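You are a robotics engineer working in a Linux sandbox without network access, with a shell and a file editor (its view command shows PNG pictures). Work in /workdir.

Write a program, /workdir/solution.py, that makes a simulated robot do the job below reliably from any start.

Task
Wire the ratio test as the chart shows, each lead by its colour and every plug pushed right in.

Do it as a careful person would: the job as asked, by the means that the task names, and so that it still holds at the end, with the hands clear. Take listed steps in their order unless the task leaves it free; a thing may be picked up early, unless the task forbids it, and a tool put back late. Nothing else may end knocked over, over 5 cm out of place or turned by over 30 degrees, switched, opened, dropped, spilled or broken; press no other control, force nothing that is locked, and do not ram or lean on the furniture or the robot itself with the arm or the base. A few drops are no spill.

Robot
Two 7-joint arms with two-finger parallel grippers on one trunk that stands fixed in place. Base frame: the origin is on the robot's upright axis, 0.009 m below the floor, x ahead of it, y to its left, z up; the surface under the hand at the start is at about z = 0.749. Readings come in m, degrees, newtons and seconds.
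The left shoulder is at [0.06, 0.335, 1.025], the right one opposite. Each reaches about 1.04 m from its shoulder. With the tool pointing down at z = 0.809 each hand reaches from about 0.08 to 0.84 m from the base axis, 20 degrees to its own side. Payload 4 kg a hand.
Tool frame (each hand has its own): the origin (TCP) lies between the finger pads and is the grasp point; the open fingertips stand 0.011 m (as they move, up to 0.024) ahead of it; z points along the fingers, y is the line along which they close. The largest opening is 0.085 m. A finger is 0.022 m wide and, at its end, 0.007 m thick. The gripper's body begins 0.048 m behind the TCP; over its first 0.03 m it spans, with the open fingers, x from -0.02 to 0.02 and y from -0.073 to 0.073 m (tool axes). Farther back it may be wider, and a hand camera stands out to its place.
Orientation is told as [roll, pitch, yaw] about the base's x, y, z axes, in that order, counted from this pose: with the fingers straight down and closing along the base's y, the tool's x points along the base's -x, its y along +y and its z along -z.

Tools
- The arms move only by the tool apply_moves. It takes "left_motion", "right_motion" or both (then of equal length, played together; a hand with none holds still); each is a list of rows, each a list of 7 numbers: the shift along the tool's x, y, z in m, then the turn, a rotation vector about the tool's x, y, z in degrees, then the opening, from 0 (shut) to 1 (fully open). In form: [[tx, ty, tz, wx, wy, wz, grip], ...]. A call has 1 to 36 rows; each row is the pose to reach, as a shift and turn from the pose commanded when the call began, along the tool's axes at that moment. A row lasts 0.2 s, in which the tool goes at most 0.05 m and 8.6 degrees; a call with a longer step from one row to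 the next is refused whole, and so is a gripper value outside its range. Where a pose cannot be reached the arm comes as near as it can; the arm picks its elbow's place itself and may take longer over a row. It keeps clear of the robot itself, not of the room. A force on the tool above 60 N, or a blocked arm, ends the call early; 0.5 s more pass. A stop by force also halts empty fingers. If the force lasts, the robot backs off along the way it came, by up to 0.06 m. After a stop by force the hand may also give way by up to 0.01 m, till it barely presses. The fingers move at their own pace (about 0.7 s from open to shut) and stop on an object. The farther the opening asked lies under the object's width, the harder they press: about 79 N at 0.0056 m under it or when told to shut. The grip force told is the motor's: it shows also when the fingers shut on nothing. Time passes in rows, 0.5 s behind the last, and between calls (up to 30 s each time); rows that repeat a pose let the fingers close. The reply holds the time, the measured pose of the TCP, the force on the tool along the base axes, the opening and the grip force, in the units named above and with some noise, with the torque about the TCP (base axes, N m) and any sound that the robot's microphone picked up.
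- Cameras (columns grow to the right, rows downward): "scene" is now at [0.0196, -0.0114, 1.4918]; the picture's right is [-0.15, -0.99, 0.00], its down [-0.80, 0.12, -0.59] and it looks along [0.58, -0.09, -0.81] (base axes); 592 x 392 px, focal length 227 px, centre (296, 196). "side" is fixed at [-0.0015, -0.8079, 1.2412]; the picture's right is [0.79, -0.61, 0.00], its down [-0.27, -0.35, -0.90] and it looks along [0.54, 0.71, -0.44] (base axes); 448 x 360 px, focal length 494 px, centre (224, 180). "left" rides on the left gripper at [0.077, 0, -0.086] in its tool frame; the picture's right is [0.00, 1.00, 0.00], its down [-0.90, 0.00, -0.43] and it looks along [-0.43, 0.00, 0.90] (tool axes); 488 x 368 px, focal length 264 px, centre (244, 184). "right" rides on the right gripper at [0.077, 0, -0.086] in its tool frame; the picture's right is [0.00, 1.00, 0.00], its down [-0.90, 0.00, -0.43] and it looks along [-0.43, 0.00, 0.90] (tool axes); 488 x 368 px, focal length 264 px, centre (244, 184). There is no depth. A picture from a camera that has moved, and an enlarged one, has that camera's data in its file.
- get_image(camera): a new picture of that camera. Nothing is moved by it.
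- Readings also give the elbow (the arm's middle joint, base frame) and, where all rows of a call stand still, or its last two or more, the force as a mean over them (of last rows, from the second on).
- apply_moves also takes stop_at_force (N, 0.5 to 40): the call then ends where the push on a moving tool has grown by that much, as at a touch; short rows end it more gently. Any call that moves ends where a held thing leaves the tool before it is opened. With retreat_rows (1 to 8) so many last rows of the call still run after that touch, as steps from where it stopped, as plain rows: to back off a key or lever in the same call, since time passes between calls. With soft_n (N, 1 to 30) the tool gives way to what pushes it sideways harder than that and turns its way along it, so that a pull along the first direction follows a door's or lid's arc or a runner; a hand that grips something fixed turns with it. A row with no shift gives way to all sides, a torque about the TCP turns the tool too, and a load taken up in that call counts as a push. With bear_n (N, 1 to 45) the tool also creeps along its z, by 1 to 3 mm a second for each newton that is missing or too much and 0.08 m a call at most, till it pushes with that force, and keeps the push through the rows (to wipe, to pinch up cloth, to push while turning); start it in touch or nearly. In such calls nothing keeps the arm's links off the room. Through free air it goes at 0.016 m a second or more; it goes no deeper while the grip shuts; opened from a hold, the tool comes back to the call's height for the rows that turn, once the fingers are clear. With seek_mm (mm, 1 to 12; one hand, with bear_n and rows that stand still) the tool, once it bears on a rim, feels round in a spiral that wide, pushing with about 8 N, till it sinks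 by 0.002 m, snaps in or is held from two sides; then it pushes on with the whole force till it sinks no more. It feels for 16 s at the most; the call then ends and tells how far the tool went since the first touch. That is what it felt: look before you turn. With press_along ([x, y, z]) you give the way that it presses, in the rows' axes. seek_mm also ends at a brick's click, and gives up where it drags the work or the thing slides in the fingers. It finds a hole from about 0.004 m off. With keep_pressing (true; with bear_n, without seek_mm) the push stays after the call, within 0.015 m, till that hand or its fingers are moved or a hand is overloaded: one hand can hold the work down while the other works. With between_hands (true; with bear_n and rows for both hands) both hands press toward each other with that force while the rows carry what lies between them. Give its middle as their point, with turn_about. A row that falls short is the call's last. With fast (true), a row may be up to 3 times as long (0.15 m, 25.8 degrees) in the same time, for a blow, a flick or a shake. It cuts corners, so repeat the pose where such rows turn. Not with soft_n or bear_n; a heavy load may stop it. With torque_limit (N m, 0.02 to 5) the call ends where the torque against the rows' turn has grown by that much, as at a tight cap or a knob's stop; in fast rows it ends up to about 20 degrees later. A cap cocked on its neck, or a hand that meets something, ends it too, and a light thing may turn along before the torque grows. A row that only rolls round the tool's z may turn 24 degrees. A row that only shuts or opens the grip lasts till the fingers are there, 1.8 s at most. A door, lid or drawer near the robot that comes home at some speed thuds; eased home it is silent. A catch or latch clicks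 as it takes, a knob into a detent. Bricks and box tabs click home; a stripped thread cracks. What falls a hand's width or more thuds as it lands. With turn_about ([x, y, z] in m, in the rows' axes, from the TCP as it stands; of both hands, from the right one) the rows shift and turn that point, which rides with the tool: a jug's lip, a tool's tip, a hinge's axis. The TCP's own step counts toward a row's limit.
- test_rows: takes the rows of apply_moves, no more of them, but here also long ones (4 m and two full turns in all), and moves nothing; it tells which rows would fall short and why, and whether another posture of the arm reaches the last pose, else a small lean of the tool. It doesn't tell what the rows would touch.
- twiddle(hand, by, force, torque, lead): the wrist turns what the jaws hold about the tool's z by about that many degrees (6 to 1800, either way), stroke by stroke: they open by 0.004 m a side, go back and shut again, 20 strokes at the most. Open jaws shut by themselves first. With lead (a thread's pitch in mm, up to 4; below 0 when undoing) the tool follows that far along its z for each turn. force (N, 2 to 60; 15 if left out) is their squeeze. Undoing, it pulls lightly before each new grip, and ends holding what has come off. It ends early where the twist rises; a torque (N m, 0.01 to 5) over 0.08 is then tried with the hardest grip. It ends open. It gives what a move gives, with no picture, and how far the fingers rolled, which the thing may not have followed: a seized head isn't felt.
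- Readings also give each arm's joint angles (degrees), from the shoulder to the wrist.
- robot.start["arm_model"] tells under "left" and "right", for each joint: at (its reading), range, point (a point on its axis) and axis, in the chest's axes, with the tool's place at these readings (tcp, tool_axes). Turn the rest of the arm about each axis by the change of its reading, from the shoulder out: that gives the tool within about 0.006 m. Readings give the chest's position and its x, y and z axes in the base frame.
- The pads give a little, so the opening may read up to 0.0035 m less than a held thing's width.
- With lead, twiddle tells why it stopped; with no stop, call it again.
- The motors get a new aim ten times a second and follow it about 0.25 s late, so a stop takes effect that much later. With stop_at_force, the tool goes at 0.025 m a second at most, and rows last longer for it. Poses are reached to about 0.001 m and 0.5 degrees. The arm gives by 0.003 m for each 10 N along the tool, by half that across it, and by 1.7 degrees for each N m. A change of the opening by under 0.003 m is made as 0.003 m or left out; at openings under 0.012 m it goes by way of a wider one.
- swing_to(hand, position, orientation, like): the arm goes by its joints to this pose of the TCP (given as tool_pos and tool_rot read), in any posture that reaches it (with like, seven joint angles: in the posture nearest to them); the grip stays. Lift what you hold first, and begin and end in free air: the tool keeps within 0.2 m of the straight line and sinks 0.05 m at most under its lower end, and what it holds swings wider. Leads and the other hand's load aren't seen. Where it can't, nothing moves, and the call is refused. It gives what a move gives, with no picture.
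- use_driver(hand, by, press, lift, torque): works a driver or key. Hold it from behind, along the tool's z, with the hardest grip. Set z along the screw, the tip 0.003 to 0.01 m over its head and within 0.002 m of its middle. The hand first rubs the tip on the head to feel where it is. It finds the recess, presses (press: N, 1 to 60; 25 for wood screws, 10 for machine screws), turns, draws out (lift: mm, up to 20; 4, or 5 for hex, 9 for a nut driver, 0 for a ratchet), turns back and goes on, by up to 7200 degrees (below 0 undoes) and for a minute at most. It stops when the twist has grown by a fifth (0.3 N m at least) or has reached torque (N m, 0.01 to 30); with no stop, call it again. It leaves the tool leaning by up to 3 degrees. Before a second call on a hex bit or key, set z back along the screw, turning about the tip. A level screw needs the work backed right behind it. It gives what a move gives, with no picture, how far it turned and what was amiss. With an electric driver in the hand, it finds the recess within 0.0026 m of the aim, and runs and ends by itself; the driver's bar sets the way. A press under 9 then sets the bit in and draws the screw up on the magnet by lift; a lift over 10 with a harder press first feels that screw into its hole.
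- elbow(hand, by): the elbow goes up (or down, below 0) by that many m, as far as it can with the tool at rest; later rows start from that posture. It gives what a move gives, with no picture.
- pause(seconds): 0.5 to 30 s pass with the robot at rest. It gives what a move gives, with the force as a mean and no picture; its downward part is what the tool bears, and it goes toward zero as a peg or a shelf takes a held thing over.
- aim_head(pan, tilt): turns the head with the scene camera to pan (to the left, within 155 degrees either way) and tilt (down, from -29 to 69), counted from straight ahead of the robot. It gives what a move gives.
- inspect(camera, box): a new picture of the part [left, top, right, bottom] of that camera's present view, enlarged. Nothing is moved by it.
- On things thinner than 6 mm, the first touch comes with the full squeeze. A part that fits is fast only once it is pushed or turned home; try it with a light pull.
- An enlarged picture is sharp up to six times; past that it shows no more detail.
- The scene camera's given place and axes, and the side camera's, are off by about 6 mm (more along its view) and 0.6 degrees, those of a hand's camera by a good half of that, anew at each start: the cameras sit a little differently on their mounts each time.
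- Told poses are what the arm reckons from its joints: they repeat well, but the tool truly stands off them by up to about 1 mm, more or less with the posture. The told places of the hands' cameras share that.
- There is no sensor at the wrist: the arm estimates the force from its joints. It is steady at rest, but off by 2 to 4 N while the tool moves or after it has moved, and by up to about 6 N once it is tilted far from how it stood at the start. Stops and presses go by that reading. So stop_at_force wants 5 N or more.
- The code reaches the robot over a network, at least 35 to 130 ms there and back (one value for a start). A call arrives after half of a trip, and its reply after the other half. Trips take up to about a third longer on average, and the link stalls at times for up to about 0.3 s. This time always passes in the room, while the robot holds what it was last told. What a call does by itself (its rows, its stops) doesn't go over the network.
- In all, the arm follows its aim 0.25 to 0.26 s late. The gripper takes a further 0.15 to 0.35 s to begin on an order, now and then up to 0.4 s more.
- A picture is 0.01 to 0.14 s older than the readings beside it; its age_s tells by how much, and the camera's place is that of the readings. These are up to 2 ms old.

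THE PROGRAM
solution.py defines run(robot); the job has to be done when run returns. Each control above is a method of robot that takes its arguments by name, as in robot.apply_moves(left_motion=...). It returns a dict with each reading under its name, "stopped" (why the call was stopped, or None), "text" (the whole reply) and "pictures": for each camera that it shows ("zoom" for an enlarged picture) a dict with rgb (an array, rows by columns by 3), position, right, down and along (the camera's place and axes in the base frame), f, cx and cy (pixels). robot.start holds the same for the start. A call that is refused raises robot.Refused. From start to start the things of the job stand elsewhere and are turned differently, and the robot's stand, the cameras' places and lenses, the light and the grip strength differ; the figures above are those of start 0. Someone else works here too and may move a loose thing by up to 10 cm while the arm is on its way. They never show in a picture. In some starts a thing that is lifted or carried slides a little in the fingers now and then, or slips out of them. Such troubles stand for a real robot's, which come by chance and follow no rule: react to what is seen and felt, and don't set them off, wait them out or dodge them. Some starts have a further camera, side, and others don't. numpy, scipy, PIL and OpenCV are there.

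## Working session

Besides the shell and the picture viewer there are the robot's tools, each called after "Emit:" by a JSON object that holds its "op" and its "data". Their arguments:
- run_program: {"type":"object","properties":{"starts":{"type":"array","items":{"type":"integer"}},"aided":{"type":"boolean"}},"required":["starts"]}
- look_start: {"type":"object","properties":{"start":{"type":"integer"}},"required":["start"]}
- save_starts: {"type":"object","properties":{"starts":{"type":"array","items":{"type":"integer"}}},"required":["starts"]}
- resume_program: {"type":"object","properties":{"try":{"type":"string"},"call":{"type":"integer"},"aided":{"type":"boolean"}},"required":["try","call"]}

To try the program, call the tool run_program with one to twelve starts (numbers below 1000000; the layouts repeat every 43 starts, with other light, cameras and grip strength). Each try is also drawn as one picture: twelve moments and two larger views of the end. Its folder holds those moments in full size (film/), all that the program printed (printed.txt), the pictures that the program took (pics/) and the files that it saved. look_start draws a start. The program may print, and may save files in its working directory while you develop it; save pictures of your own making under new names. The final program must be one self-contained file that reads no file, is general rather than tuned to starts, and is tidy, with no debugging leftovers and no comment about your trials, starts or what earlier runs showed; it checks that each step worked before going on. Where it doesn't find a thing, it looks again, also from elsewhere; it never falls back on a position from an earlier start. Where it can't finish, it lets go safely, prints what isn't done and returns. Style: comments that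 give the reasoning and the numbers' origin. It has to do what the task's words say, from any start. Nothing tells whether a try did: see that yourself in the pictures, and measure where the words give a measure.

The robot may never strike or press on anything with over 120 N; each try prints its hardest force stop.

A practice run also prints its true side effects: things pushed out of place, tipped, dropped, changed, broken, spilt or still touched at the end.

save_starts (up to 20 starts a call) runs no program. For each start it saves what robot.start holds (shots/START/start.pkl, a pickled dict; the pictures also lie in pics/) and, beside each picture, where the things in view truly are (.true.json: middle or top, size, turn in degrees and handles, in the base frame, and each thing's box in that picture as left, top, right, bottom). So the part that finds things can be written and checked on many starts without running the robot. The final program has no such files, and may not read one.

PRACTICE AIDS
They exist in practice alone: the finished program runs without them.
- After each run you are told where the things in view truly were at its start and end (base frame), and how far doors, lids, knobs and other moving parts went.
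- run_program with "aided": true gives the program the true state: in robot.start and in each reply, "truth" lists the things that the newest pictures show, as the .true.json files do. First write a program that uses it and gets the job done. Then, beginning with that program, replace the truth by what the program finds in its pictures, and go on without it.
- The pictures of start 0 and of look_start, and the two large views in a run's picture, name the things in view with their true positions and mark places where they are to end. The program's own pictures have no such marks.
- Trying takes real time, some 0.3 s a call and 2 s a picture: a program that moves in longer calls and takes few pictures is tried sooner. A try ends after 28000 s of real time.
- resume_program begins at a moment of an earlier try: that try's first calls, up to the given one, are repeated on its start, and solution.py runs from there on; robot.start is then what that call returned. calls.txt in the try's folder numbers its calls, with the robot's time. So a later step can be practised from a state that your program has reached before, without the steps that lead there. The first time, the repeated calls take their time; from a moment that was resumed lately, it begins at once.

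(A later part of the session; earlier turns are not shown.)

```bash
def gripper_gap(pose, points):
    """Least distance of these points from the gripper in this pose; below 0 inside it."""
    tcp, axes = tool_frame(pose)
    x, y, z = ((points - tcp) @ axes).T[:, :, None]
    behind = FINGERTIP - z
    return float(np.max([GRIPPER[:, 0] - behind, behind - GRIPPER[:, 1], GRIPPER[:, 2] - x,
                         x - GRIPPER[:, 3], abs(y) - GRIPPER[:, 4]], axis=0).min())


def finger_drop(pose, opening):
    """How far the lowest corner of the fingertips lies under the grip point."""
    axes = tool_frame(pose)[1]
    return float(np.abs(axes[2]) @ [PAD, opening / 2 + 0.007, FINGERTIP - GRIP])
E
cat > src/d_bench.py <<'E'
from c_arm import *  #DEV

SOCKETS = ("STANDARD S1", "STANDARD S2", "COMPARATOR NK", "COMPARATOR NL", "COMPARATOR XK",
           "COMPARATOR XL", "BURDEN OUT", "BURDEN IN", "UNDER TEST S1", "UNDER TEST S2")
SOCKET_IS_RED = [True, False, True, False, True, False, False, True, True, False]
PITCH = 0.040
# Per instrument: its sockets, and at that pitch its width, its reach in front of and behind
# the sockets, and the height of its panel (m).
INSTRUMENTS = (((0, 1), 0.115, 0.035, 0.081, 0.075), ((2, 3, 4, 5), 0.198, 0.032, 0.092, 0.066),
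               ((6, 7), 0.095, 0.033, 0.082, 0.066), ((8, 9), 0.105, 0.035, 0.081, 0.075))


def print_pattern(pictures, sheet):
    """What is printed on a panel at the sheet's height, free of light and cast."""
    pattern = np.zeros(sheet.shape, np.float32)
    for picture in pictures:
        drawn, seen = sheet.draw(picture, picture.rgb[..., 1])
        logs = np.log(drawn + 15)
        fine, coarse = (cv2.GaussianBlur(logs, (0, 0), blur / sheet.cell) for blur in (0.0012, 0.004))
        pattern[seen] = np.clip(fine - coarse, -0.2, 0.2)[seen]
    return pattern


class Instrument:
    """One of the four boxes. Its origin is the middle of its sockets; it heads away from the robot."""

    def __init__(self, spec, places, scale, pictures):
        self.numbers = spec[0]
        self.width, self.front, self.back, self.height = np.array(spec[1:]) * scale
        own = places[list(self.numbers)]
        self.origin, self.heading = own.mean(axis=0), heading_of(own[0] - own[-1]) - 90
        self.offsets = dict(zip(self.numbers, (own - self.origin) @ level(self.heading + 90)))
        self.pattern = print_pattern(pictures, self.panel(self.origin, self.heading, 0))

    def at(self, back, left, up=0.0):
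        return self.origin + back * level(self.heading) + left * level(self.heading + 90) + up * UP

    def corners(self, up):
        return np.array([self.at(back, side * self.width / 2, up) for back, side in
                         ((-self.front, 1), (-self.front, -1), (self.back, -1), (self.back, 1))])

    def shell(self):
        """Points on the box's rim and top, for the gripper to keep clear of."""
        top = self.corners(0.0)
        rim = [np.linspace(a, b, int(length(b - a) / 0.008)) for a, b in zip(top, np.roll(top, 1, axis=0))]
        face = np.linspace(np.linspace(top[0], top[1], 7), np.linspace(top[3], top[2], 7), 5).reshape(-1, 3)
        return np.vstack([*rim, face, face - 0.035 * UP])

    def panel(self, origin, heading, margin):
        return Sheet(origin + (self.back - self.front) / 2 * level(heading), heading,
                     self.front + self.back - 0.016 + 2 * margin, self.width - 0.016 + 2 * margin, 0.001)

    def match(self, pictures, origin, heading, reach):
        """Best fit of the panel's print within `reach` of there: (score, origin, heading)."""
        sheet = self.panel(origin, heading, reach)
        scores = cv2.matchTemplate(print_pattern(pictures, sheet), self.pattern, cv2.TM_CCORR)
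        best = np.array(np.unravel_index(scores.argmax(), scores.shape))
        shift = (best - (np.array(scores.shape) - 1) / 2) * sheet.cell @ sheet.axes
        return float(scores.max() / np.square(self.pattern).sum()), origin + shift, heading

    def follow(self, pictures):
        """Finds the box again by its panel's print; tells how far its sockets have moved."""
        def best(origin, heading, turns, reach):
            return max((self.match(pictures, origin, heading + t, reach) for t in turns), key=lambda m: m[0])
        found = here = self.match(pictures, self.origin, self.heading, 0.0)
        if here[0] < 0.75:
            found = best(self.origin, self.heading, range(-4, 5), 0.008)
        if found[0] < 0.5:
            found = best(self.origin, self.heading, range(-42, 43, 3), 0.12)
            found = best(*found[1:], np.arange(-2, 2.1, 0.5), 0.004)
        log("   follow", self.numbers, round(here[0], 2), round(found[0], 2), ((found[1] - self.origin) * 1e3).round(1), round(found[2] - self.heading, 1))  #LOG
        if found[0] < max(0.3, here[0] + 0.08):
            return 0.0
        before = self.corners(0)
        _, self.origin, self.heading = found
        return float(np.linalg.norm(self.corners(0) - before, axis=1)[:2].max())


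def adjust(sights, places, cameras):
    """Fits the sockets' places and the cameras' mounts to all sights of the sockets, each
    (camera, picture data, socket numbers, pixels). The mounts are held toward zero by their
    told errors: 6 mm and 0.6 degrees for the head, about half of that for the hands."""
    spread = np.concatenate([np.repeat([0.006, 0.0105], 3) * (1 if c.name == "scene" else 0.5) for c in cameras])

    def unpack(x):
        return x[:places.size].reshape(-1, 3), dict(zip(cameras, x[places.size:].reshape(-1, 6)))

    def misses(x):
        points, mounts = unpack(x)
        seen = [(Picture(data, mounts[camera]).project(points[numbers]) - pixels).ravel() / 0.4
                for camera, data, numbers, pixels in sights]
        flat = [np.diff(points[list(spec[0]), 2]) / 0.0002 for spec in INSTRUMENTS]
        return np.concatenate([*seen, *flat, x[places.size:] / spread])

    fit = optimize.least_squares(misses, np.r_[places.ravel(), 0 * spread], x_scale=0.001)
    fit = optimize.least_squares(misses, fit.x, x_scale=0.001, loss="cauchy", f_scale=3.0)
    points, mounts = unpack(fit.x)
    for camera in cameras:
        camera.mount = mounts[camera]
        log(" mount", camera.name, (camera.mount[:3] * 1e3).round(1), np.degrees(camera.mount[3:]).round(2))  #LOG
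    log(" rms px", (0.4 * np.sqrt(np.mean(fit.fun ** 2))).round(2), (0.4 * np.abs(fit.fun).max()).round(2), [len(s[2]) for s in sights])  #LOG
    return points, 0.4 * np.abs(fit.fun).max()


class Bench:
    """What is known of the bench: the instruments, the height of the mat, and the leads on it."""

    def __init__(self, robot, hands):
        self.robot, self.hands, self.head = robot, hands, Camera(robot, "scene")
        self.seated = {}  # socket number: colour of the plug that is home in it

    def aim(self, pan, tilt):
        self.robot.aim_head(pan=float(pan), tilt=float(np.clip(tilt, -29, 69)))
        self.head.take()

    def sockets_from_head(self, sheet):
        """The ten sockets from left to right, at the sheet's height, and the pictures."""
        corners = sheet.point(list(itertools.product(*((0, n) for n in sheet.shape))))
        pictures, discs = self.head.cover(corners, 950), []
        for picture in pictures:
            for place, is_red in find_discs(picture, sheet):
                if all(length(place - other) > 0.01 for other, _ in discs):
                    discs.append((place, is_red))
        pairs = [(a, b) for a, b in itertools.permutations(discs, 2)
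                 if a[1] != b[1] and a[0][1] > b[0][1] and abs(length(a[0] - b[0]) / PITCH - 1) < 0.18]
        row = [disc for pair in sorted(pairs, key=lambda pair: -pair[0][0][1]) for disc in pair]
        if [is_red for _, is_red in row] != SOCKET_IS_RED:
            raise Trouble("the ten sockets aren't all in view")
        return np.array([place for place, _ in row]), pictures

    @staticmethod
    def sight(camera, picture, places):
        """Where this picture shows the sockets. Those of one colour are 8 cm apart or more, so
        a disc within 3.5 cm of a socket's rough place is that socket."""
        low, high = places.min(axis=0), places.max(axis=0)
        sheet = Sheet((low + high) / 2, 0, *(high - low)[:2] + 0.1, 0.001)
        numbers, pixels = [], []
        for place, is_red in find_discs(picture, sheet):
            away = np.linalg.norm(places - place, axis=1) + (np.array(SOCKET_IS_RED) != is_red)
            if away.min() < 0.035 and length(place - picture.position) < 0.0014 * picture.f:
                numbers.append(int(away.argmin()))
                pixels.append(picture.project(disc_centre(picture, place)[0]))
        return camera, picture.data, numbers, np.reshape(pixels, (-1, 2))

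    def survey(self):
        """Finds the sockets roughly by the head, then exactly, and with them the cameras'
        mounts, from views of both hands at different turns and tilts."""
        # The sheet's height is a first guess only: a bench with low boxes on it.
        places, _ = self.sockets_from_head(Sheet([0.62, 0, 0.81], 0, 0.5, 1.15, 0.001))
        self.middle = places.mean(axis=0)
        self.heading = heading_of(places[:4].mean(axis=0) - places[6:].mean(axis=0)) - 90
        self.aim(heading_of(self.middle) / 2 + self.heading / 2, 55)
        sights = []
        for hand, out in zip(self.hands, (1, -1)):
            for along, turn, tilt in ((0.2, 50, 25), (0.15, 0, 68), (-0.1, -10, 62), (0.0, -70, 25)):
                target = places[np.argsort(abs((places - self.middle) @ level(self.heading + 90) - along * out))[:4]]
                pose = pose_at([0, 0, 0], self.heading + turn * out, tilt)
                tcp, axes = tool_frame(pose)
                # The camera's axis meets the sockets at 0.24 m: they pass clear over the fingers.
                pose[:3] = target.mean(axis=0) - tcp - axes @ ([0.077, 0, -0.086] + 0.24 * np.array([-0.43, 0, 0.9]))
                hand.go(pose)
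                hand.go(pose)
                sights.append(self.sight(hand.camera, hand.camera.take(), places))
            hand.go(hand.rest)
        pictures = self.head.cover(self.field(), 900)
        sights += [self.sight(self.head, picture, places) for picture in pictures]
        counts = np.bincount([n for sight in sights if sight[0] is not self.head for n in sight[2]], minlength=10)
        places, worst = adjust(sights, places, [self.head, *(hand.camera for hand in self.hands)])
        if counts.min() < 2 or worst > 4:
            raise Trouble("the views of the sockets don't agree")
        self.scale = np.mean(np.linalg.norm(places[::2] - places[1::2], axis=1)) / PITCH
        self.instruments = [Instrument(spec, places, self.scale, pictures) for spec in INSTRUMENTS]
        self.z = float(np.mean([box.origin[2] - box.height for box in self.instruments]))
        log(" scale", self.scale, "z", self.z, [(b.origin.round(4).tolist(), round(b.heading, 1)) for b in self.instruments], counts)  #LOG
        self.mat = self.mat_against_white(pictures[0])

    def field(self):
        """Corners of the part of the bench that holds the instruments and the leads."""
        ahead, left = level(self.heading), level(self.heading + 90)
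        return np.array([self.middle + back * ahead + side * half * left + up * UP
                         for back, half, up in ((0.11, 0.42, 0.0), (-0.31, 0.46, -0.07)) for side in (1, -1)])

    def mat_against_white(self, picture):
        def pixels(sheets):
            return np.vstack([drawn[seen] for drawn, seen in (sheet.draw(picture) for sheet in sheets)])
        panels = pixels(box.panel(box.origin, box.heading, 0) for box in self.instruments)
        return mat_colour(pixels([self.floor_sheet(0.004)])) / np.percentile(panels, 60, axis=0)

    def floor_sheet(self, cell):
        middle = self.middle - 0.15 * level(self.heading)
        return Sheet([*middle[:2], self.z + PLUG_RADIUS], self.heading, 0.5, 1.05, cell)

    def box_of(self, number):
        return next(box for box in self.instruments if number in box.numbers)

    def socket(self, number):
        box = self.box_of(number)
        return box.at(0, box.offsets[number])

    def obstacles(self):
        """Points on everything rigid that the gripper has to keep clear of."""
        plugs = [self.socket(number) + PLUG_RADIUS * level(angle) + up * UP for number in self.seated
                 for angle in range(0, 360, 45) for up in (0.01, 0.03)]
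        return np.vstack([*(box.shell() for box in self.instruments), *plugs])

    def labels(self, pictures, sheet):
        """Colour labels of the bench top on this sheet; the instruments count as unseen."""
        merged = np.full(sheet.shape, UNSEEN, np.uint8)
        for picture in pictures:
            free = np.ones(sheet.shape, np.uint8)
            for box in self.instruments:
                corners = np.vstack([box.corners(0), box.corners(-box.height)]) - picture.position
                shadow = picture.position + corners * (sheet.middle[2] - picture.position[2]) / corners[:, 2:]
                cv2.fillConvexPoly(free, cv2.convexHull(np.int32(sheet.cells(shadow)[:, ::-1].round())), 0)
            labels = label_colours(picture, sheet, self.mat, free > 0)
            merged = np.where((free > 0) & (labels != UNSEEN), labels, merged)
        return merged

    def look(self):
        """A new look from the head, with the hands at rest."""
        self.pictures = self.head.cover(self.field(), 900)
        for box in self.instruments:
            box.follow(self.pictures)
        self.sheet = self.floor_sheet(0.001)
        self.map = self.labels(self.pictures, self.sheet)
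        mat = cv2.morphologyEx(np.uint8(self.map == MAT), cv2.MORPH_OPEN, np.ones((9, 9), np.uint8))
        self.top = cv2.fillConvexPoly(np.zeros_like(mat), cv2.convexHull(cv2.findNonZero(mat)), 1) > 0
        dump("map", self.map)  #LOG
E
cat > src/e_job.py <<'E'
from d_bench import *  #DEV

WIRING = {RED: (0, 2), BLACK: (1, 3), YELLOW: (4, 8), BLUE: (7, 9), WHITE: (5, 6)}
PICK_TILT = -15.0
PICK_OPENING = 0.020


def find_pin(picture, expected):
    """The gold pin in an enlarged picture of the held plug, where it points straight down:
    the pixel of its tip, and the row where the plug's body begins to hide it."""
    rgb = cv2.GaussianBlur(np.float32(picture.rgb), (0, 0), 1.2)
    hue = chroma(rgb)
    rgb[..., [0, 2]] /= np.exp(np.median(hue.reshape(-1, 2), axis=0))  # mostly grey fingers
    red, green, blue = np.moveaxis(rgb, -1, 0)
    gold = np.clip(np.minimum(red - blue, 1.3 * (green - blue)) - 2 * np.maximum(green - red, 0)
                   - 2 * np.maximum(red - 1.6 * green, 0), 0, None)
    half = round(PIN_RADIUS * picture.f / length(expected - picture.position))
    core = cv2.blur(gold, (2 * half - 5, 1))
    side = cv2.blur(gold, (7, 1))
    ridge = core - np.minimum(np.roll(side, half + 9, axis=1), np.roll(side, -half - 9, axis=1))
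    narrow = core - (np.roll(side, half + 6, axis=1) + np.roll(side, -half - 6, axis=1)) / 2
    u, v = picture.project(expected).round().astype(int)
    window = np.zeros(gold.shape, bool)
    window[max(v - 9 * half, 0):v + 4 * half, max(u - 2 * half, 0):u + 2 * half] = True
    strength = cv2.blur(narrow, (1, half)) * window
    row, column = np.unravel_index(strength.argmax(), gold.shape)
    if strength[row, column] < 15:
        return None
    on = ridge[:, column] > 0.42 * strength[row, column]
    runs = ndimage.label(ndimage.binary_closing(on, np.ones(5)))[0]
    rows = np.flatnonzero(runs == runs[row])
    end = gold[max(rows[-1] - half, rows[0]):rows[-1] + 1, column - half - 5:column + half + 6].mean(axis=0)
    inside = np.flatnonzero(end > 0.35 * end.max())
    middle = column - half - 5 + (inside[0] + inside[-1]) / 2
    log("   pin", round(float(strength[row, column])), (u, v), middle, rows[-1], rows[0], len(inside))  #LOG
    mark(picture, [(middle, rows[-1]), (middle, rows[0])])  #LOG
    return np.array([middle, rows[-1] + 0.5]), rows[0] - 0.5


def find_ring(picture, near, scale):
    """The socket's bright metal ring within 7 mm of `near`, or None."""
    sheet = Sheet(near, 0, 0.026, 0.026, 0.0002)
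    green = np.log(sheet.draw(picture, cv2.GaussianBlur(picture.rgb[..., 1], (0, 0), 1))[0] + 15)
    hole, ring, disc = (ring_means(green, sheet.cell, a * scale, b * scale, 12)
                        for a, b in ((0.0015, 0.0021), (0.0025, 0.003), (0.0035, 0.0045)))
    score = np.sort(ring - np.maximum(hole, disc), axis=0)[2:8].mean(axis=0)
    score[np.linalg.norm(sheet.points() - near, axis=-1) > 0.007] = 0
    log("   ring", score.max().round(2))  #LOG
    if score.max() < 0.15:
        return None
    return sheet.point(ndimage.center_of_mass(np.clip(score - 0.7 * score.max(), 0, None)))


class Held:
    """How a plug sits in the fingers. The pads keep it in the tool's x-z plane, where it can
    slide along itself, lie deeper or shallower, and turn."""

    def __init__(self, hand, scale, depth):
        self.hand, self.scale = hand, scale
        self.state, self.aside = np.array([0.0, depth, 0.0]), 0.0

    def local(self, along, across=0.0, state=None):
        """A point of the plug from the TCP in tool axes; `across` counts away from the hand."""
        slide, depth, turn = self.state if state is None else state
        angle = np.radians(turn - PICK_TILT)
        axis, normal = np.array([-np.cos(angle), 0, np.sin(angle)]), np.array([np.sin(angle), 0, np.cos(angle)])
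        return [0, self.aside, GRIP] + (along * self.scale + slide) * axis + (across * self.scale + depth) * normal

    def tip(self):
        tcp, axes = self.hand.frame()
        return tcp + axes @ self.local(TIP)

    def upright(self, tip, heading):
        """The hand's pose that has the plug point straight down with its tip there."""
        pose = pose_at([0, 0, 0], heading, 90 + PICK_TILT - np.clip(self.state[2], -6, 15))
        tcp, axes = tool_frame(pose)
        return shifted(pose, tip - tcp - axes @ self.local(TIP))

    def measure(self, touch=None):
        """Updates the plug's place from a close picture, which is returned. The length of pin
        that shows tells the turn, and then the tip's row the slide. `touch` is (hand's frame,
        height) of a moment when the tip stood on a panel, which adds the depth."""
        picture = self.hand.camera.zoom(self.tip() - 0.004 * self.hand.frame()[1][:, 0], 5.5)
        seen = find_pin(picture, self.tip())
        if seen is None:
            raise Trouble("the held plug's pin doesn't show")
        tcp, axes = self.hand.frame()
        size = length(self.tip() - picture.position) / picture.f

        def misses(state):
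            def row(along, across):
                return picture.project(tcp + axes @ self.local(along, across, state))[1]
            out = [(row(TIP - 0.0005, -0.0013) - seen[0][1]) * size / 0.0001,
                   (row(SHOULDER, -PLUG_RADIUS) - seen[1]) * size / 0.0003,
                   *(state - self.state) / [0.002, 0.0008, 3.0]]
            if touch:
                (then, then_axes), z = touch
                out.append(((then + then_axes @ self.local(TIP, 0, state))[2] - z) / 0.0002)
            return out
        self.state = optimize.least_squares(misses, self.state, x_scale=[0.001, 0.001, 1]).x
        self.aside += (seen[0][0] - picture.project(self.tip())[0]) * size
        log("   held", (self.state * [1e3, 1e3, 1]).round(1), round(self.aside * 1e3, 1), np.round(misses(self.state), 1))  #LOG
        return picture


class Job:
    def __init__(self, robot):
        self.robot = robot
        self.hands = [Hand(robot, "left"), Hand(robot, "right")]
        self.bench = Bench(robot, self.hands)

    def raised(self, pose, height):
        return np.r_[pose[:2], self.bench.z + height, pose[3:]]

    def way_to_pick(self, grip):
        """Over the grip, then down to where the hand's camera looks straight down on it."""
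        look = pose_at([*grip[:2] - 0.02 * level(grip[3])[:2], self.bench.z + 0.075], grip[3], 10, grip[5])
        return [self.raised(look, 0.24), look]

    def way_to_socket(self, grip, number, heading):
        socket, back = self.bench.socket(number), -level(heading)
        over = pose_at(socket + TIP * UP, heading, 90 + PICK_TILT)
        return [self.raised(grip, 0.1), shifted(over, 0.12 * back + 0.06 * UP),
                shifted(over, 0.07 * UP), shifted(over, 0.015 * UP)]

    def way_to_rest(self, hand, pose):
        back = -tool_frame(pose)[1][:, 2]
        clear = pose_at(pose[:3] + 0.13 * back + 0.05 * UP, pose[3], 25)
        return [shifted(pose, 0.025 * back), clear, self.raised(clear, 0.25), hand.rest]

    def plan(self, grip, number):
        """The hand, its grip pose and its heading at the socket that strain the arm least."""
        plans, obstacles = [], self.bench.obstacles()
        for hand, winding in itertools.product(self.hands, (-360, 0, 360)):
            own = np.r_[grip[:3], wrap(grip[3]) + winding, grip[4:]]
            if abs(own[3]) > 230:
                continue
            picking, joints = hand.arm.strain(hand.joints(), [hand.rest, *self.way_to_pick(own), own])
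            for turn in (0, -12, 12, -24, 24, -36, 36):
                heading = self.bench.box_of(number).heading + turn
                way = self.way_to_socket(own, number, heading)
                home = shifted(way[-1], -0.031 * UP)
                plugging = hand.arm.strain(joints, [own, *way, home, *self.way_to_rest(hand, home)[:2]])[0]
                cost = (sum(s ** 2 + 10 * (s > 1) for s in (picking, plugging)) + abs(turn) / 40
                        + 5 * (gripper_gap(home, obstacles) < 0.002) + 0.3 * length((own - hand.rest)[:3])
                        + abs(own[3]) / 1000)
                plans.append((cost, hand, own, heading))
                if plugging < 0.3 and cost < 5:
                    break
        cost, hand, own, heading = min(plans, key=lambda plan: plan[0])
        log("  plan", hand.side, own.round(3), round(heading), round(cost, 2))  #LOG
        return hand, own, heading

    def pick(self, hand, colour, grip):
        bench = self.bench
        hand.opening = PICK_OPENING
        hand.go(*self.way_to_pick(grip))
        sheet = Sheet(grip[:3], grip[3], 0.14, 0.14, 0.0005)
        labels = bench.labels([hand.camera.take()], sheet)
        dump("near", labels)  #LOG
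        plugs = [p for p in find_plugs(labels, sheet, colour, True) if length(p[0] - grip[:3]) < 0.02]
        if not plugs:
            raise Trouble("the plug isn't where it lay")
        place, heading, score = plugs[0]
        log("   near", ((place - grip[:3]) * 1e3).round(1), round(wrap(heading + 180 - grip[3]), 1), round(score, 2))  #LOG
        grip = pose_at(place, grip[3] + wrap(heading + 180 - grip[3]), *grip[4:])
        down = self.raised(grip, finger_drop(grip, PICK_OPENING))
        hand.go(shifted(down, 0.04 * UP), shifted(down, 0.02 * UP), step=0.02)
        hand.go(shifted(down, 0.014 * UP))
        hand.feel(-0.024 * UP, 6, step=0.003)
        log("   touch", round((hand.pose()[2] - down[2]) * 1e3, 1))  #LOG
        touched = hand.pose()[2]
        width = hand.fingers(0.0, 0.0005 * UP)
        if not 0.009 < width < 0.0155:
            raise Trouble("the fingers didn't close on the plug")
        depth = hand.pose()[2] - touched + finger_drop(grip, PICK_OPENING) - PLUG_RADIUS * bench.scale
        return Held(hand, bench.scale, depth)

    def plug_in(self, held, number, heading):
        hand, bench = held.hand, self.bench
        hand.go(*self.way_to_socket(hand.pose(), number, heading), step=0.025)
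        touch = None
        for attempt in range(5):
            socket = bench.socket(number)
            hand.go(held.upright(socket + 0.014 * UP, heading))
            picture = held.measure(touch)
            ring = find_ring(picture, socket, bench.scale)
            if ring is None:
                raise Trouble("the socket doesn't show")
            mark(picture, [picture.project(ring)])  #LOG
            log("   ring off", ((ring - socket) * 1e3).round(1))  #LOG
            for _ in range(3):
                hand.go(held.upright(ring + 0.004 * UP, heading), step=0.005)
                if length((held.tip() - ring)[:2]) < 0.0004:
                    break
            spy(self, hand, ring)  #LOG
            reply = hand.feel(-0.014 * UP, 8, step=0.0015)
            sunk = ring[2] - held.tip()[2]
            log("   sunk", attempt, round(sunk * 1e3, 1), (np.array([level(heading), level(heading + 90)]) @ (held.tip() - ring) * 1e3).round(1))  #LOG
            if sunk > 0.004:
                reply = hand.feel(-0.05 * UP, 18)
                log("   home", round((ring[2] - held.tip()[2]) * 1e3, 1), reply.get("heard"))  #LOG
                if "snap" in reply["text"]:
                    return
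            touch = (hand.frame(), ring[2])
            hand.go(shifted(hand.pose(), (0.004 + max(sunk, 0)) * UP))
        raise Trouble("the plug doesn't go in")

    def to_rest(self, hand):
        pose = hand.pose()
        hand.go(*(self.way_to_rest(hand, pose) if pose[4] > 45 else [self.raised(pose, 0.25), hand.rest]))
        if np.abs(hand.joints() - hand.rest_joints).max() > np.radians(30):
            hand.swing_to_rest()

    def work(self):
        bench = self.bench
        for hand in self.hands:
            hand.swing_to_rest()
        bench.survey()
        left = level(bench.heading + 90)
        for colour in ORDER:
            for _ in range(3):
                free = [n for n in WIRING[colour] if n not in bench.seated]
                if not free:
                    break
                bench.look()
                plugs = find_plugs(bench.map, bench.sheet, colour, bench.top)
                log(COLOURS[colour], [(p[0].round(3).tolist(), round(p[1]), round(p[2], 2)) for p in plugs[:4]])  #LOG
                plugs = sorted(plugs[:len(free)], key=lambda p: -p[0] @ left)
                if not plugs:
                    break
                number, plug = max(zip(free, plugs), key=lambda c: (bench.socket(c[0]) - c[1][0]) @ left * (1 if c[0] == free[0] else -1))
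                hand, grip, heading = self.plan(pose_at(plug[0], plug[1] + 180, PICK_TILT), number)
                gap = gripper_gap(grip, bench.obstacles())
                if gap < 0:
                    print("blocked", COLOURS[colour], gap)
                    break
                try:
                    self.plug_in(self.pick(hand, colour, grip), number, heading)
                    bench.seated[number] = colour
                except Trouble as trouble:
                    print(COLOURS[colour], number, trouble)
                    log("TROUBLE", trouble)  #LOG
                hand.fingers(PICK_OPENING)
                self.to_rest(hand)
        bench.look()
        print(bench.seated)


ORDER = [RED, BLACK, YELLOW, BLUE, WHITE]


def run(robot):
    Job(robot).work()
E
cat > src/z_dev.py <<'E'


import pickle, traceback
np.set_printoptions(suppress=True, linewidth=200)
_L = {"n": 0, "pic": 0, "f": None, "calls": 0}
PAL = np.uint8([[255,0,0],[0,0,0],[255,220,0],[0,80,255],[255,255,255],[90,150,90],[128,0,128]])
def log(*a):
    if _L["f"] is None: _L["f"] = open("log.txt", "w")
    print(f"[{_L['calls']}|{_L['pic']}]", *a, file=_L["f"], flush=True)
def dump(name, labels):
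    cv2.imwrite(f"d{_L['pic']:03d}_{name}.png", PAL[labels][..., ::-1])
def mark(picture, pts):
    log("MARK", [(round(float(u), 1), round(float(v), 1)) for u, v in pts])
def spy(*a): pass
class _Tap:
    def __init__(s, r): s.r = r; s.start = r.start; s.Refused = r.Refused
    def __getattr__(s, k):
        f = getattr(s.r, k)
        def g(**kw):
            rep = f(**kw); _L["calls"] += 1
            if rep.get("pictures"):
                _L["pic"] += 1
                d = dict(list(rep["pictures"].values())[0], camera=kw["camera"], truth=rep.get("truth"), last={k: v for k, v in _L.get("last", {}).items() if k not in ("pictures", "truth", "text")})
                d["rgb"] = cv2.imencode(".jpg", d["rgb"], [cv2.IMWRITE_JPEG_QUALITY, 97, cv2.IMWRITE_JPEG_SAMPLING_FACTOR, cv2.IMWRITE_JPEG_SAMPLING_FACTOR_444])[1]
                with open("pics.pkl", "ab") as o: pickle.dump(d, o)
            elif "time_s" in rep: _L["last"] = rep
            return rep
        return g
_run = run
def run(robot):
    try: _run(_Tap(robot))
    except Exception: print(traceback.format_exc()[-900:])
E
cat > build.py <<'E'
import sys,glob,re
final='final' in sys.argv
out=''
for f in sorted(glob.glob('/workdir/src/[a-y]_*.py')):
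    t=''.join(l for l in open(f) if '#DEV' not in l and not(final and '#LOG' in l))
    out+=t.strip('\n')+'\n\n\n'
out=out.rstrip('\n')+'\n'
if not final: out+=open('/workdir/src/z_dev.py').read()+'\n'+'\n'.join(a for a in sys.argv[1:])+'\n'
open('/workdir/solution.py','w').write(out); compile(out,'s','exec'); print(len(out.split('\n')),'lines')
E
cat > dv.py <<'E'
import sys,glob,re,builtins; sys.path.insert(0,'/workdir/src')
from mont import *
np.set_printoptions(suppress=True,linewidth=200)
builtins.log=print; builtins.dump=builtins.mark=builtins.spy=lambda *a:None
PAL=np.uint8([[255,0,0],[0,0,0],[255,220,0],[0,80,255],[255,255,255],[90,150,90],[128,0,128]])
def rundir(s): return sorted(glob.glob(f'/workdir/runs/{s}' if '_' in str(s) else f'/workdir/runs/*_start{s}'))[-1]
def pics(s):
    out=[None]
    with open(rundir(s)+'/pics.pkl','rb') as f:
        while True:
            try: d=pickle.load(f)
            except EOFError: return out
            d['rgb']=cv2.imdecode(d['rgb'],1); out.append(d)
def marked(s):
    P=pics(s)
    for l in open(rundir(s)+'/log.txt'):
        m=re.match(r'\[\d+\|(\d+)\] MARK (.*)',l)
        if m:
            for u,v in eval(m[2]): cv2.drawMarker(P[int(m[1])]['rgb'],(round(u),round(v)),(0,255,255),0,9,1)
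    for i,p in enumerate(P):
        if p: cv2.putText(p['rgb'],f'{s}:{i}',(5,22),0,0.7,(255,255,0),2)
    return P
if __name__=='__main__':
    # dv.py cols scale start:sel start:sel ...   sel = list of numbers | head | pin | wide [+slice]
    ims=[]
    for a in sys.argv[3:]:
        s,sel=a.split(':',1); P=marked(s)
        m=re.match(r'(head|pin|wide|all)(.*)',sel)
        if m:
            k=m[1]; I=[i for i,p in enumerate(P) if p and (k=='all' or (k=='head')==(p['camera']=='scene') and (k=='head' or (p['f']>1000)==(k=='pin')))]
            I=eval('I'+m[2])
        else: I=eval('['+sel+']')
        for i in I:
            im=P[i]['rgb']
            if m and m[1]=='pin': im=im[:,134:354]
            ims.append(cv2.resize(im,None,fx=float(sys.argv[2]),fy=float(sys.argv[2]),interpolation=cv2.INTER_AREA))
    save('a',mont(ims,int(sys.argv[1])))
E
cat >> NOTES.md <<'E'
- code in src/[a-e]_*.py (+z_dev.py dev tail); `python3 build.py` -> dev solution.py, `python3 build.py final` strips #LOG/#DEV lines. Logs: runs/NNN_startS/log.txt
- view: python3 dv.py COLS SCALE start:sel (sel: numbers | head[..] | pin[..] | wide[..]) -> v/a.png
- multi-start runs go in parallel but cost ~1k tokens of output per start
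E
python3 build.py; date
```

```text
988 lines
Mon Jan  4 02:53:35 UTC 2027
```

Emit:
{"op": "run_program", "data": {"starts": [5], "aided": true}}

```text
start 5: the program ran to its end; ended at 48 s after 27 calls; force stops 0; side effects: none; picture: runs/009_start5/film.png
truly, at the start (base frame, m): red lead middle [0.398, -0.112, 0.745]; red plug middle [0.416, 0.113, 0.748], turned -3.0 degrees; red plug middle [0.385, -0.337, 0.748], turned -5.0 degrees; black lead middle [0.334, -0.034, 0.744]; black plug middle [0.346, 0.165, 0.748], turned -47.0 degrees; black plug middle [0.303, -0.232, 0.748], turned -38.0 degrees; yellow lead middle [0.456, -0.125, 0.744]; yellow plug middle [0.454, 0.121, 0.748], turned -174.0 degrees; yellow plug middle [0.451, -0.364, 0.748], turned -11.0 degrees; blue lead middle [0.388, -0.015, 0.745]; blue plug middle [0.418, 0.207, 0.748], turned -12.0 degrees; blue plug middle [0.368, -0.239, 0.748], turned 174.0 degrees; white lead middle [0.484, -0.034, 0.744]; white plug middle [0.505, 0.172, 0.748], turned -6.0 degrees; white plug middle [0.462, -0.241, 0.748], turned -6.0 degrees; transformer under test middle [0.556, -0.363, 0.793], turned -91.0 degrees
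truly, at the end (base frame, m): red lead middle [0.398, -0.112, 0.745]; red plug middle [0.416, 0.113, 0.748], turned -3.0 degrees; red plug middle [0.385, -0.337, 0.748], turned -5.0 degrees; black lead middle [0.334, -0.034, 0.744]; black plug middle [0.346, 0.165, 0.748], turned -47.0 degrees; black plug middle [0.303, -0.232, 0.748], turned -38.0 degrees; yellow lead middle [0.456, -0.125, 0.744]; yellow plug middle [0.454, 0.121, 0.748], turned -174.0 degrees; yellow plug middle [0.451, -0.364, 0.748], turned -11.0 degrees; blue lead middle [0.388, -0.015, 0.745]; blue plug middle [0.418, 0.207, 0.748], turned -12.0 degrees; blue plug middle [0.368, -0.239, 0.748], turned 174.0 degrees; white lead middle [0.484, -0.034, 0.744]; white plug middle [0.505, 0.172, 0.748], turned -6.0 degrees; white plug middle [0.462, -0.241, 0.748], turned -6.0 degrees; burden box middle [0.61, -0.226, 0.776], turned -106.0 degrees
Traceback (most recent call last):
  File "solution.py", line 984, in run
    try: _run(_Tap(robot))
         ~~~~^^^^^^^^^^^^^
  File "solution.py", line 953, in run
    Job(robot).work()
    ~~~~~~~~~~~~~~~^^
  File "solution.py", line 918, in work
    bench.survey()
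    ~~~~~~~~~~~~^^
  File "solution.py", line 632, in survey
    hand.go(pose)
    ~~~~~~~^^^^^^
  File "solution.py", line 377, in go
    raise Trouble(f"the {self.side} hand didn't get where it should")
<run_path>.Trouble: the right hand didn't get where it should
```

```bash
cd /workdir; grep -v " mv \|MARK\|follow" $(ls -d runs/*_start5 | tail -1)/log.txt | cut -c1-250
```

```text
[1|0]   swing left [-41.9  11.5   2.1  90.2  -4.9  69.   25.5] 6.7
[2|0]   swing right [-43.2  11.6   0.3  90.   -4.2  69.1  24.5] 13.4
```

```bash
cd /workdir && ls && wc -l src/*.py && cat src/a_geo.py src/b_leads.py
```

```text
base.py
build.py
dv.py
geo.py
mont.py
out.sh
pics
pm.py
runs
shots
solution.py
src
start0
t1.py
t2.py
v
  133 src/a_geo.py
  104 src/b_leads.py
  234 src/c_arm.py
  228 src/d_bench.py
  254 src/e_job.py
   32 src/z_dev.py
  985 total
import itertools

import cv2
import numpy as np
from scipy import ndimage, optimize
from scipy.spatial.transform import Rotation

UP = np.array([0.0, 0.0, 1.0])


def level(heading):
    """Level unit vector that points `heading` degrees left of the base's x."""
    return np.array([np.cos(np.radians(heading)), np.sin(np.radians(heading)), 0.0])


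def heading_of(vector):
    return float(np.degrees(np.arctan2(vector[1], vector[0])))


def wrap(angle):
    return (angle + 180.0) % 360.0 - 180.0


def length(vector):
    return float(np.linalg.norm(vector))


class Picture:
    """A picture with its camera. `mount` is how the camera truly sits against its told
    place: a shift (m) and a rotation vector (rad) in the camera's own axes."""

    def __init__(self, data, mount):
        self.data = data
        self.rgb, self.f = data["rgb"], data["f"]
        self.centre = np.array([data["cx"], data["cy"]]) - 0.5  # told from the pixel's corner
        told = np.column_stack([data["right"], data["down"], data["along"]])
        self.position = data["position"] + told @ mount[:3]
        self.axes = told @ cv2.Rodrigues(mount[3:])[0]

    def project(self, points):
        local = (np.asarray(points) - self.position) @ self.axes
        return self.centre + self.f * local[..., :2] / np.maximum(local[..., 2:], 1e-3)

    def ray(self, pixel):
        direction = self.axes @ np.r_[(np.asarray(pixel) - self.centre) / self.f, 1.0]
        return direction / length(direction)

    def on_level(self, pixel, z):
        ray = self.ray(pixel)
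        return self.position + ray * (z - self.position[2]) / ray[2]


class Sheet:
    """A level grid on which pictures are redrawn true to scale, as if seen from above.
    Its rows run against `heading` and its columns to the right of it."""

    def __init__(self, middle, heading, depth, width, cell):
        self.middle, self.heading, self.cell = np.array(middle, float), heading, cell
        self.shape = (2 * round(depth / cell / 2) + 1, 2 * round(width / cell / 2) + 1)
        self.half = (np.array(self.shape) - 1) / 2
        self.axes = np.array([level(heading + 180), level(heading - 90)])

    def point(self, cells):
        return self.middle + ((np.asarray(cells) - self.half) * self.cell) @ self.axes

    def cells(self, points):
        return (np.asarray(points) - self.middle) @ self.axes.T / self.cell + self.half

    def points(self):
        return self.point(np.moveaxis(np.indices(self.shape), 0, -1))

    def draw(self, picture, image=None):
        """The picture (or an image derived from it) on this sheet, and where it was seen."""
        image = np.float32(picture.rgb if image is None else image)
        pixels = np.float32(picture.project(self.points()))
        seen = np.all((pixels >= 0) & (pixels <= np.array(image.shape[1::-1]) - 1), axis=-1)
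        drawn = cv2.remap(image, pixels, None, cv2.INTER_LINEAR, borderMode=cv2.BORDER_REPLICATE)
        return drawn, seen

    def sample(self, image, points, outside=0.0):
        where = np.moveaxis(self.cells(points), -1, 0)
        return ndimage.map_coordinates(image, where, order=1, cval=outside, output=np.float32)


def peaks(score, floor, apart):
    """Cells of the local maxima over `floor`, strongest first."""
    window = np.ones((2 * int(apart) + 1,) * 2, np.uint8)
    found = np.argwhere((score >= cv2.dilate(score, window)) & (score > floor))
    return sorted(found, key=lambda cell: -score[tuple(cell)])


def ring_means(image, cell, inner, outer, sectors):
    """For every cell, the image's mean in each sector of a ring round it."""
    reach = int(outer / cell + 1)
    y, x = np.mgrid[-reach:reach + 1, -reach:reach + 1]
    radius = np.hypot(x, y)
    ring = np.clip(radius - inner / cell + 0.5, 0, 1) * np.clip(outer / cell - radius + 0.5, 0, 1)
    sector = (np.arctan2(y, x) / (2 * np.pi) * sectors).round() % sectors
    kernels = [ring * (sector == k) for k in range(sectors)]
    return np.array([cv2.filter2D(image, -1, np.float32(k / k.sum())) for k in kernels])


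DISC = 0.00825


def disc_centre(picture, near):
    """Middle of the socket disc that lies within 1.5 mm of `near`, from a circle fitted
    to its rim; parts of the rim that something hides fall out of the fit."""
    spokes = np.array([level(angle) for angle in range(0, 360, 6)])
    radii = DISC + np.linspace(-0.0025, 0.0025, 51)
    pixels = picture.project(near + spokes[:, None] * radii[:, None])
    green = ndimage.map_coordinates(np.float32(picture.rgb[..., 1]), pixels[..., ::-1].T, order=1).T
    rise = ndimage.gaussian_filter1d(green, 3, order=1, mode="nearest")
    rim = spokes[:, :2] * radii[rise.argmax(axis=1), None]
    fit = optimize.least_squares(lambda c: np.linalg.norm(rim - c[:2], axis=1) - c[2],
                                 [0, 0, DISC], loss="cauchy", f_scale=0.0002, x_scale=0.001, gtol=1e-12)
    return near + [*fit.x[:2], 0], fit.x[2]


def find_discs(picture, sheet):
    """Socket discs on the sheet as (place, is red). Both kinds are dark in the green
    channel and have white panel all round."""
    drawn, seen = sheet.draw(picture)
    green = np.log(drawn[..., 1] + 15)
    inside = ring_means(green, sheet.cell, 0.004, 0.007, 8).max(axis=0)
    outside = ring_means(green, sheet.cell, 0.0095, 0.0115, 8).min(axis=0)
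    redness = np.log(drawn[..., 0] + 15) - green
    red = (ring_means(redness, sheet.cell, 0.004, 0.007, 1)
           - ring_means(redness, sheet.cell, 0.0095, 0.0115, 1))[0]
    seen = ndimage.minimum_filter(seen, int(0.024 / sheet.cell))
    score = (outside - inside) * seen
    return [(sheet.point(cell), red[tuple(cell)] > 0.4)
            for cell in peaks(score, 0.55, 0.008 / sheet.cell)]
from a_geo import *  #DEV

COLOURS = ("red", "black", "yellow", "blue", "white")
RED, BLACK, YELLOW, BLUE, WHITE, MAT, UNSEEN = range(7)

# Plug, measured along its axis from the place where it is gripped (m).
TIP, SHOULDER, TAIL, NECK = 0.034, 0.018, -0.011, -0.022
PIN_RADIUS, PLUG_RADIUS, CORD_RADIUS = 0.002, 0.0062, 0.0023


def chroma(rgb):
    """Log ratios of red and of blue to green: the same in light and in shade."""
    logs = np.log(rgb + 6.0)
    return logs[..., [0, 2]] - logs[..., [1]]


def mat_colour(rgb):
    """The bench mat's colour among these pixels: the median of the greenest third."""
    greenness = -chroma(rgb).sum(axis=-1)
    return np.median(rgb[greenness >= np.percentile(greenness, 67)], axis=0)


def label_colours(picture, sheet, mat, wanted):
    """The sheet's cells labelled as a lead's colour, MAT or UNSEEN. Each picture has a cast
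    of its own, so the mat, whose colour against white is `mat`, serves as the grey card."""
    drawn, seen = sheet.draw(picture, cv2.GaussianBlur(np.float32(picture.rgb), (0, 0), 0.7))
    labels = np.full(sheet.shape, UNSEEN, np.uint8)
    if (seen & wanted).sum() < 200:
        return labels
    shown = mat_colour(drawn[seen & wanted][::5])
    hue = chroma(drawn) - chroma(shown)
    is_mat = np.float32(seen & (np.linalg.norm(hue, axis=-1) < 0.15))

    def spread(image):
        return cv2.GaussianBlur(image, (0, 0), 0.008 / sheet.cell)
    light = (spread(is_mat * drawn[..., 1]) + 1e-3 * shown[1]) / (spread(is_mat) + 1e-3)
    bright = drawn[..., 1] / light
    green = chroma(mat * 200)
    hue += green
    red, blue = hue[..., 0], hue[..., 1]
    is_red = (red > 0.3) & (red > -0.7 * blue)
    labels[:] = np.where(bright * mat[1] > 0.45, WHITE, BLACK)
    labels[bright * (hue @ green) > 0.5 * green @ green] = MAT
    labels[ndimage.binary_dilation(is_red) & (labels == BLACK)] = MAT  # red and green blur to grey
    labels[(blue > 0.12) & (blue - red > 0.5)] = BLUE
    labels[(red > -0.03) & (blue < -0.45)] = YELLOW
    labels[is_red] = RED
    labels[~seen] = UNSEEN
    return labels


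def plug_patches():
    """Points (along, across) on a lying plug: the two halves of its body, its two flanks,
    the room beside and beyond the pin, the pin, and the cord's root."""
    def patch(along, across):
        return np.array(list(itertools.product(np.linspace(*along), across)))
    body, pin = (TAIL + 0.001, SHOULDER - 0.001, 14), (SHOULDER + 0.002, TIP - 0.002, 7)
    return [patch(body, (0.0015, 0.0035, 0.005)), patch(body, (-0.0015, -0.0035, -0.005)),
            patch(body, (-0.01, -0.008, 0.008, 0.01)),
            np.vstack([patch((SHOULDER + 0.002, SHOULDER + 0.008, 4), (-0.0045, 0.0045)),
                       patch((TAIL - 0.008, TAIL - 0.002, 4), (-0.0055, 0.0055))]),
            patch(pin, (-0.0008, 0.0008)), patch((TIP + 0.003, TIP + 0.009, 4), (-0.001, 0.001)),
            patch((NECK - 0.008, TAIL - 0.002, 9), (-0.001, 0.001))]


def find_plugs(labels, sheet, colour, allowed):
    """Plugs of this colour lying on the sheet, as (grip place, heading of the pin, score)."""
    def soft(mask):
        return cv2.GaussianBlur(np.float32(mask), (0, 0), 0.001 / sheet.cell)

    def disc(diameter):
        size = 2 * round(diameter / sheet.cell / 2 - 0.5) + 1
        return cv2.getStructuringElement(cv2.MORPH_ELLIPSE, (size, size))
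    mask = cv2.morphologyEx(np.uint8(labels == colour), cv2.MORPH_CLOSE, disc(0.003))  # highlights
    own, gold = soft(mask), soft(labels == YELLOW) * 0.7 + soft(labels < MAT) * 0.3
    patches = plug_patches()
    points, ends = np.vstack(patches), np.cumsum([len(p) for p in patches])

    def fit(poses):
        angle = np.radians(poses[:, 2:])
        x = poses[:, :1] + points[:, 0] * np.cos(angle) - points[:, 1] * np.sin(angle)
        y = poses[:, 1:2] + points[:, 0] * np.sin(angle) + points[:, 1] * np.cos(angle)
        places = np.split(np.dstack([x, y, 0 * x]), ends[:-1], axis=1)
        left, right, flanks, corners, pin, beyond, root = (
            sheet.sample(gold if k == 4 else own, p).mean(axis=1) for k, p in enumerate(places))
        return (left * right - 0.6 * flanks - 0.3 * corners + 0.4 * pin - 0.3 * beyond + 0.3 * root) / 1.7

    def around(pose, shifts, turns):
        return pose + np.array(list(itertools.product(shifts, shifts, turns)))

    thick = cv2.GaussianBlur(np.float32(mask), (0, 0), 0.005 / sheet.cell) * allowed
    found = []
    for cell in peaks(thick, 0.5, 0.006 / sheet.cell)[:25]:
        poses = around(np.r_[sheet.point(cell)[:2], 0], np.linspace(-0.01, 0.01, 9), range(0, 360, 12))
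        for shift, turn in ((0.003, 8), (0.001, 2.5)):
            poses = around(poses[fit(poses).argmax()], np.linspace(-shift, shift, 7), np.linspace(-turn, turn, 7))
        scores = fit(poses)
        x, y, heading = poses[scores.argmax()]
        found.append((np.array([x, y, sheet.middle[2]]), wrap(heading), float(scores.max())))
    plugs = []
    for plug in sorted(found, key=lambda plug: -plug[2]):
        if plug[2] > 0.3 and all(length(plug[0] - other[0]) > 0.02 for other in plugs):
            plugs.append(plug)
    return plugs
```

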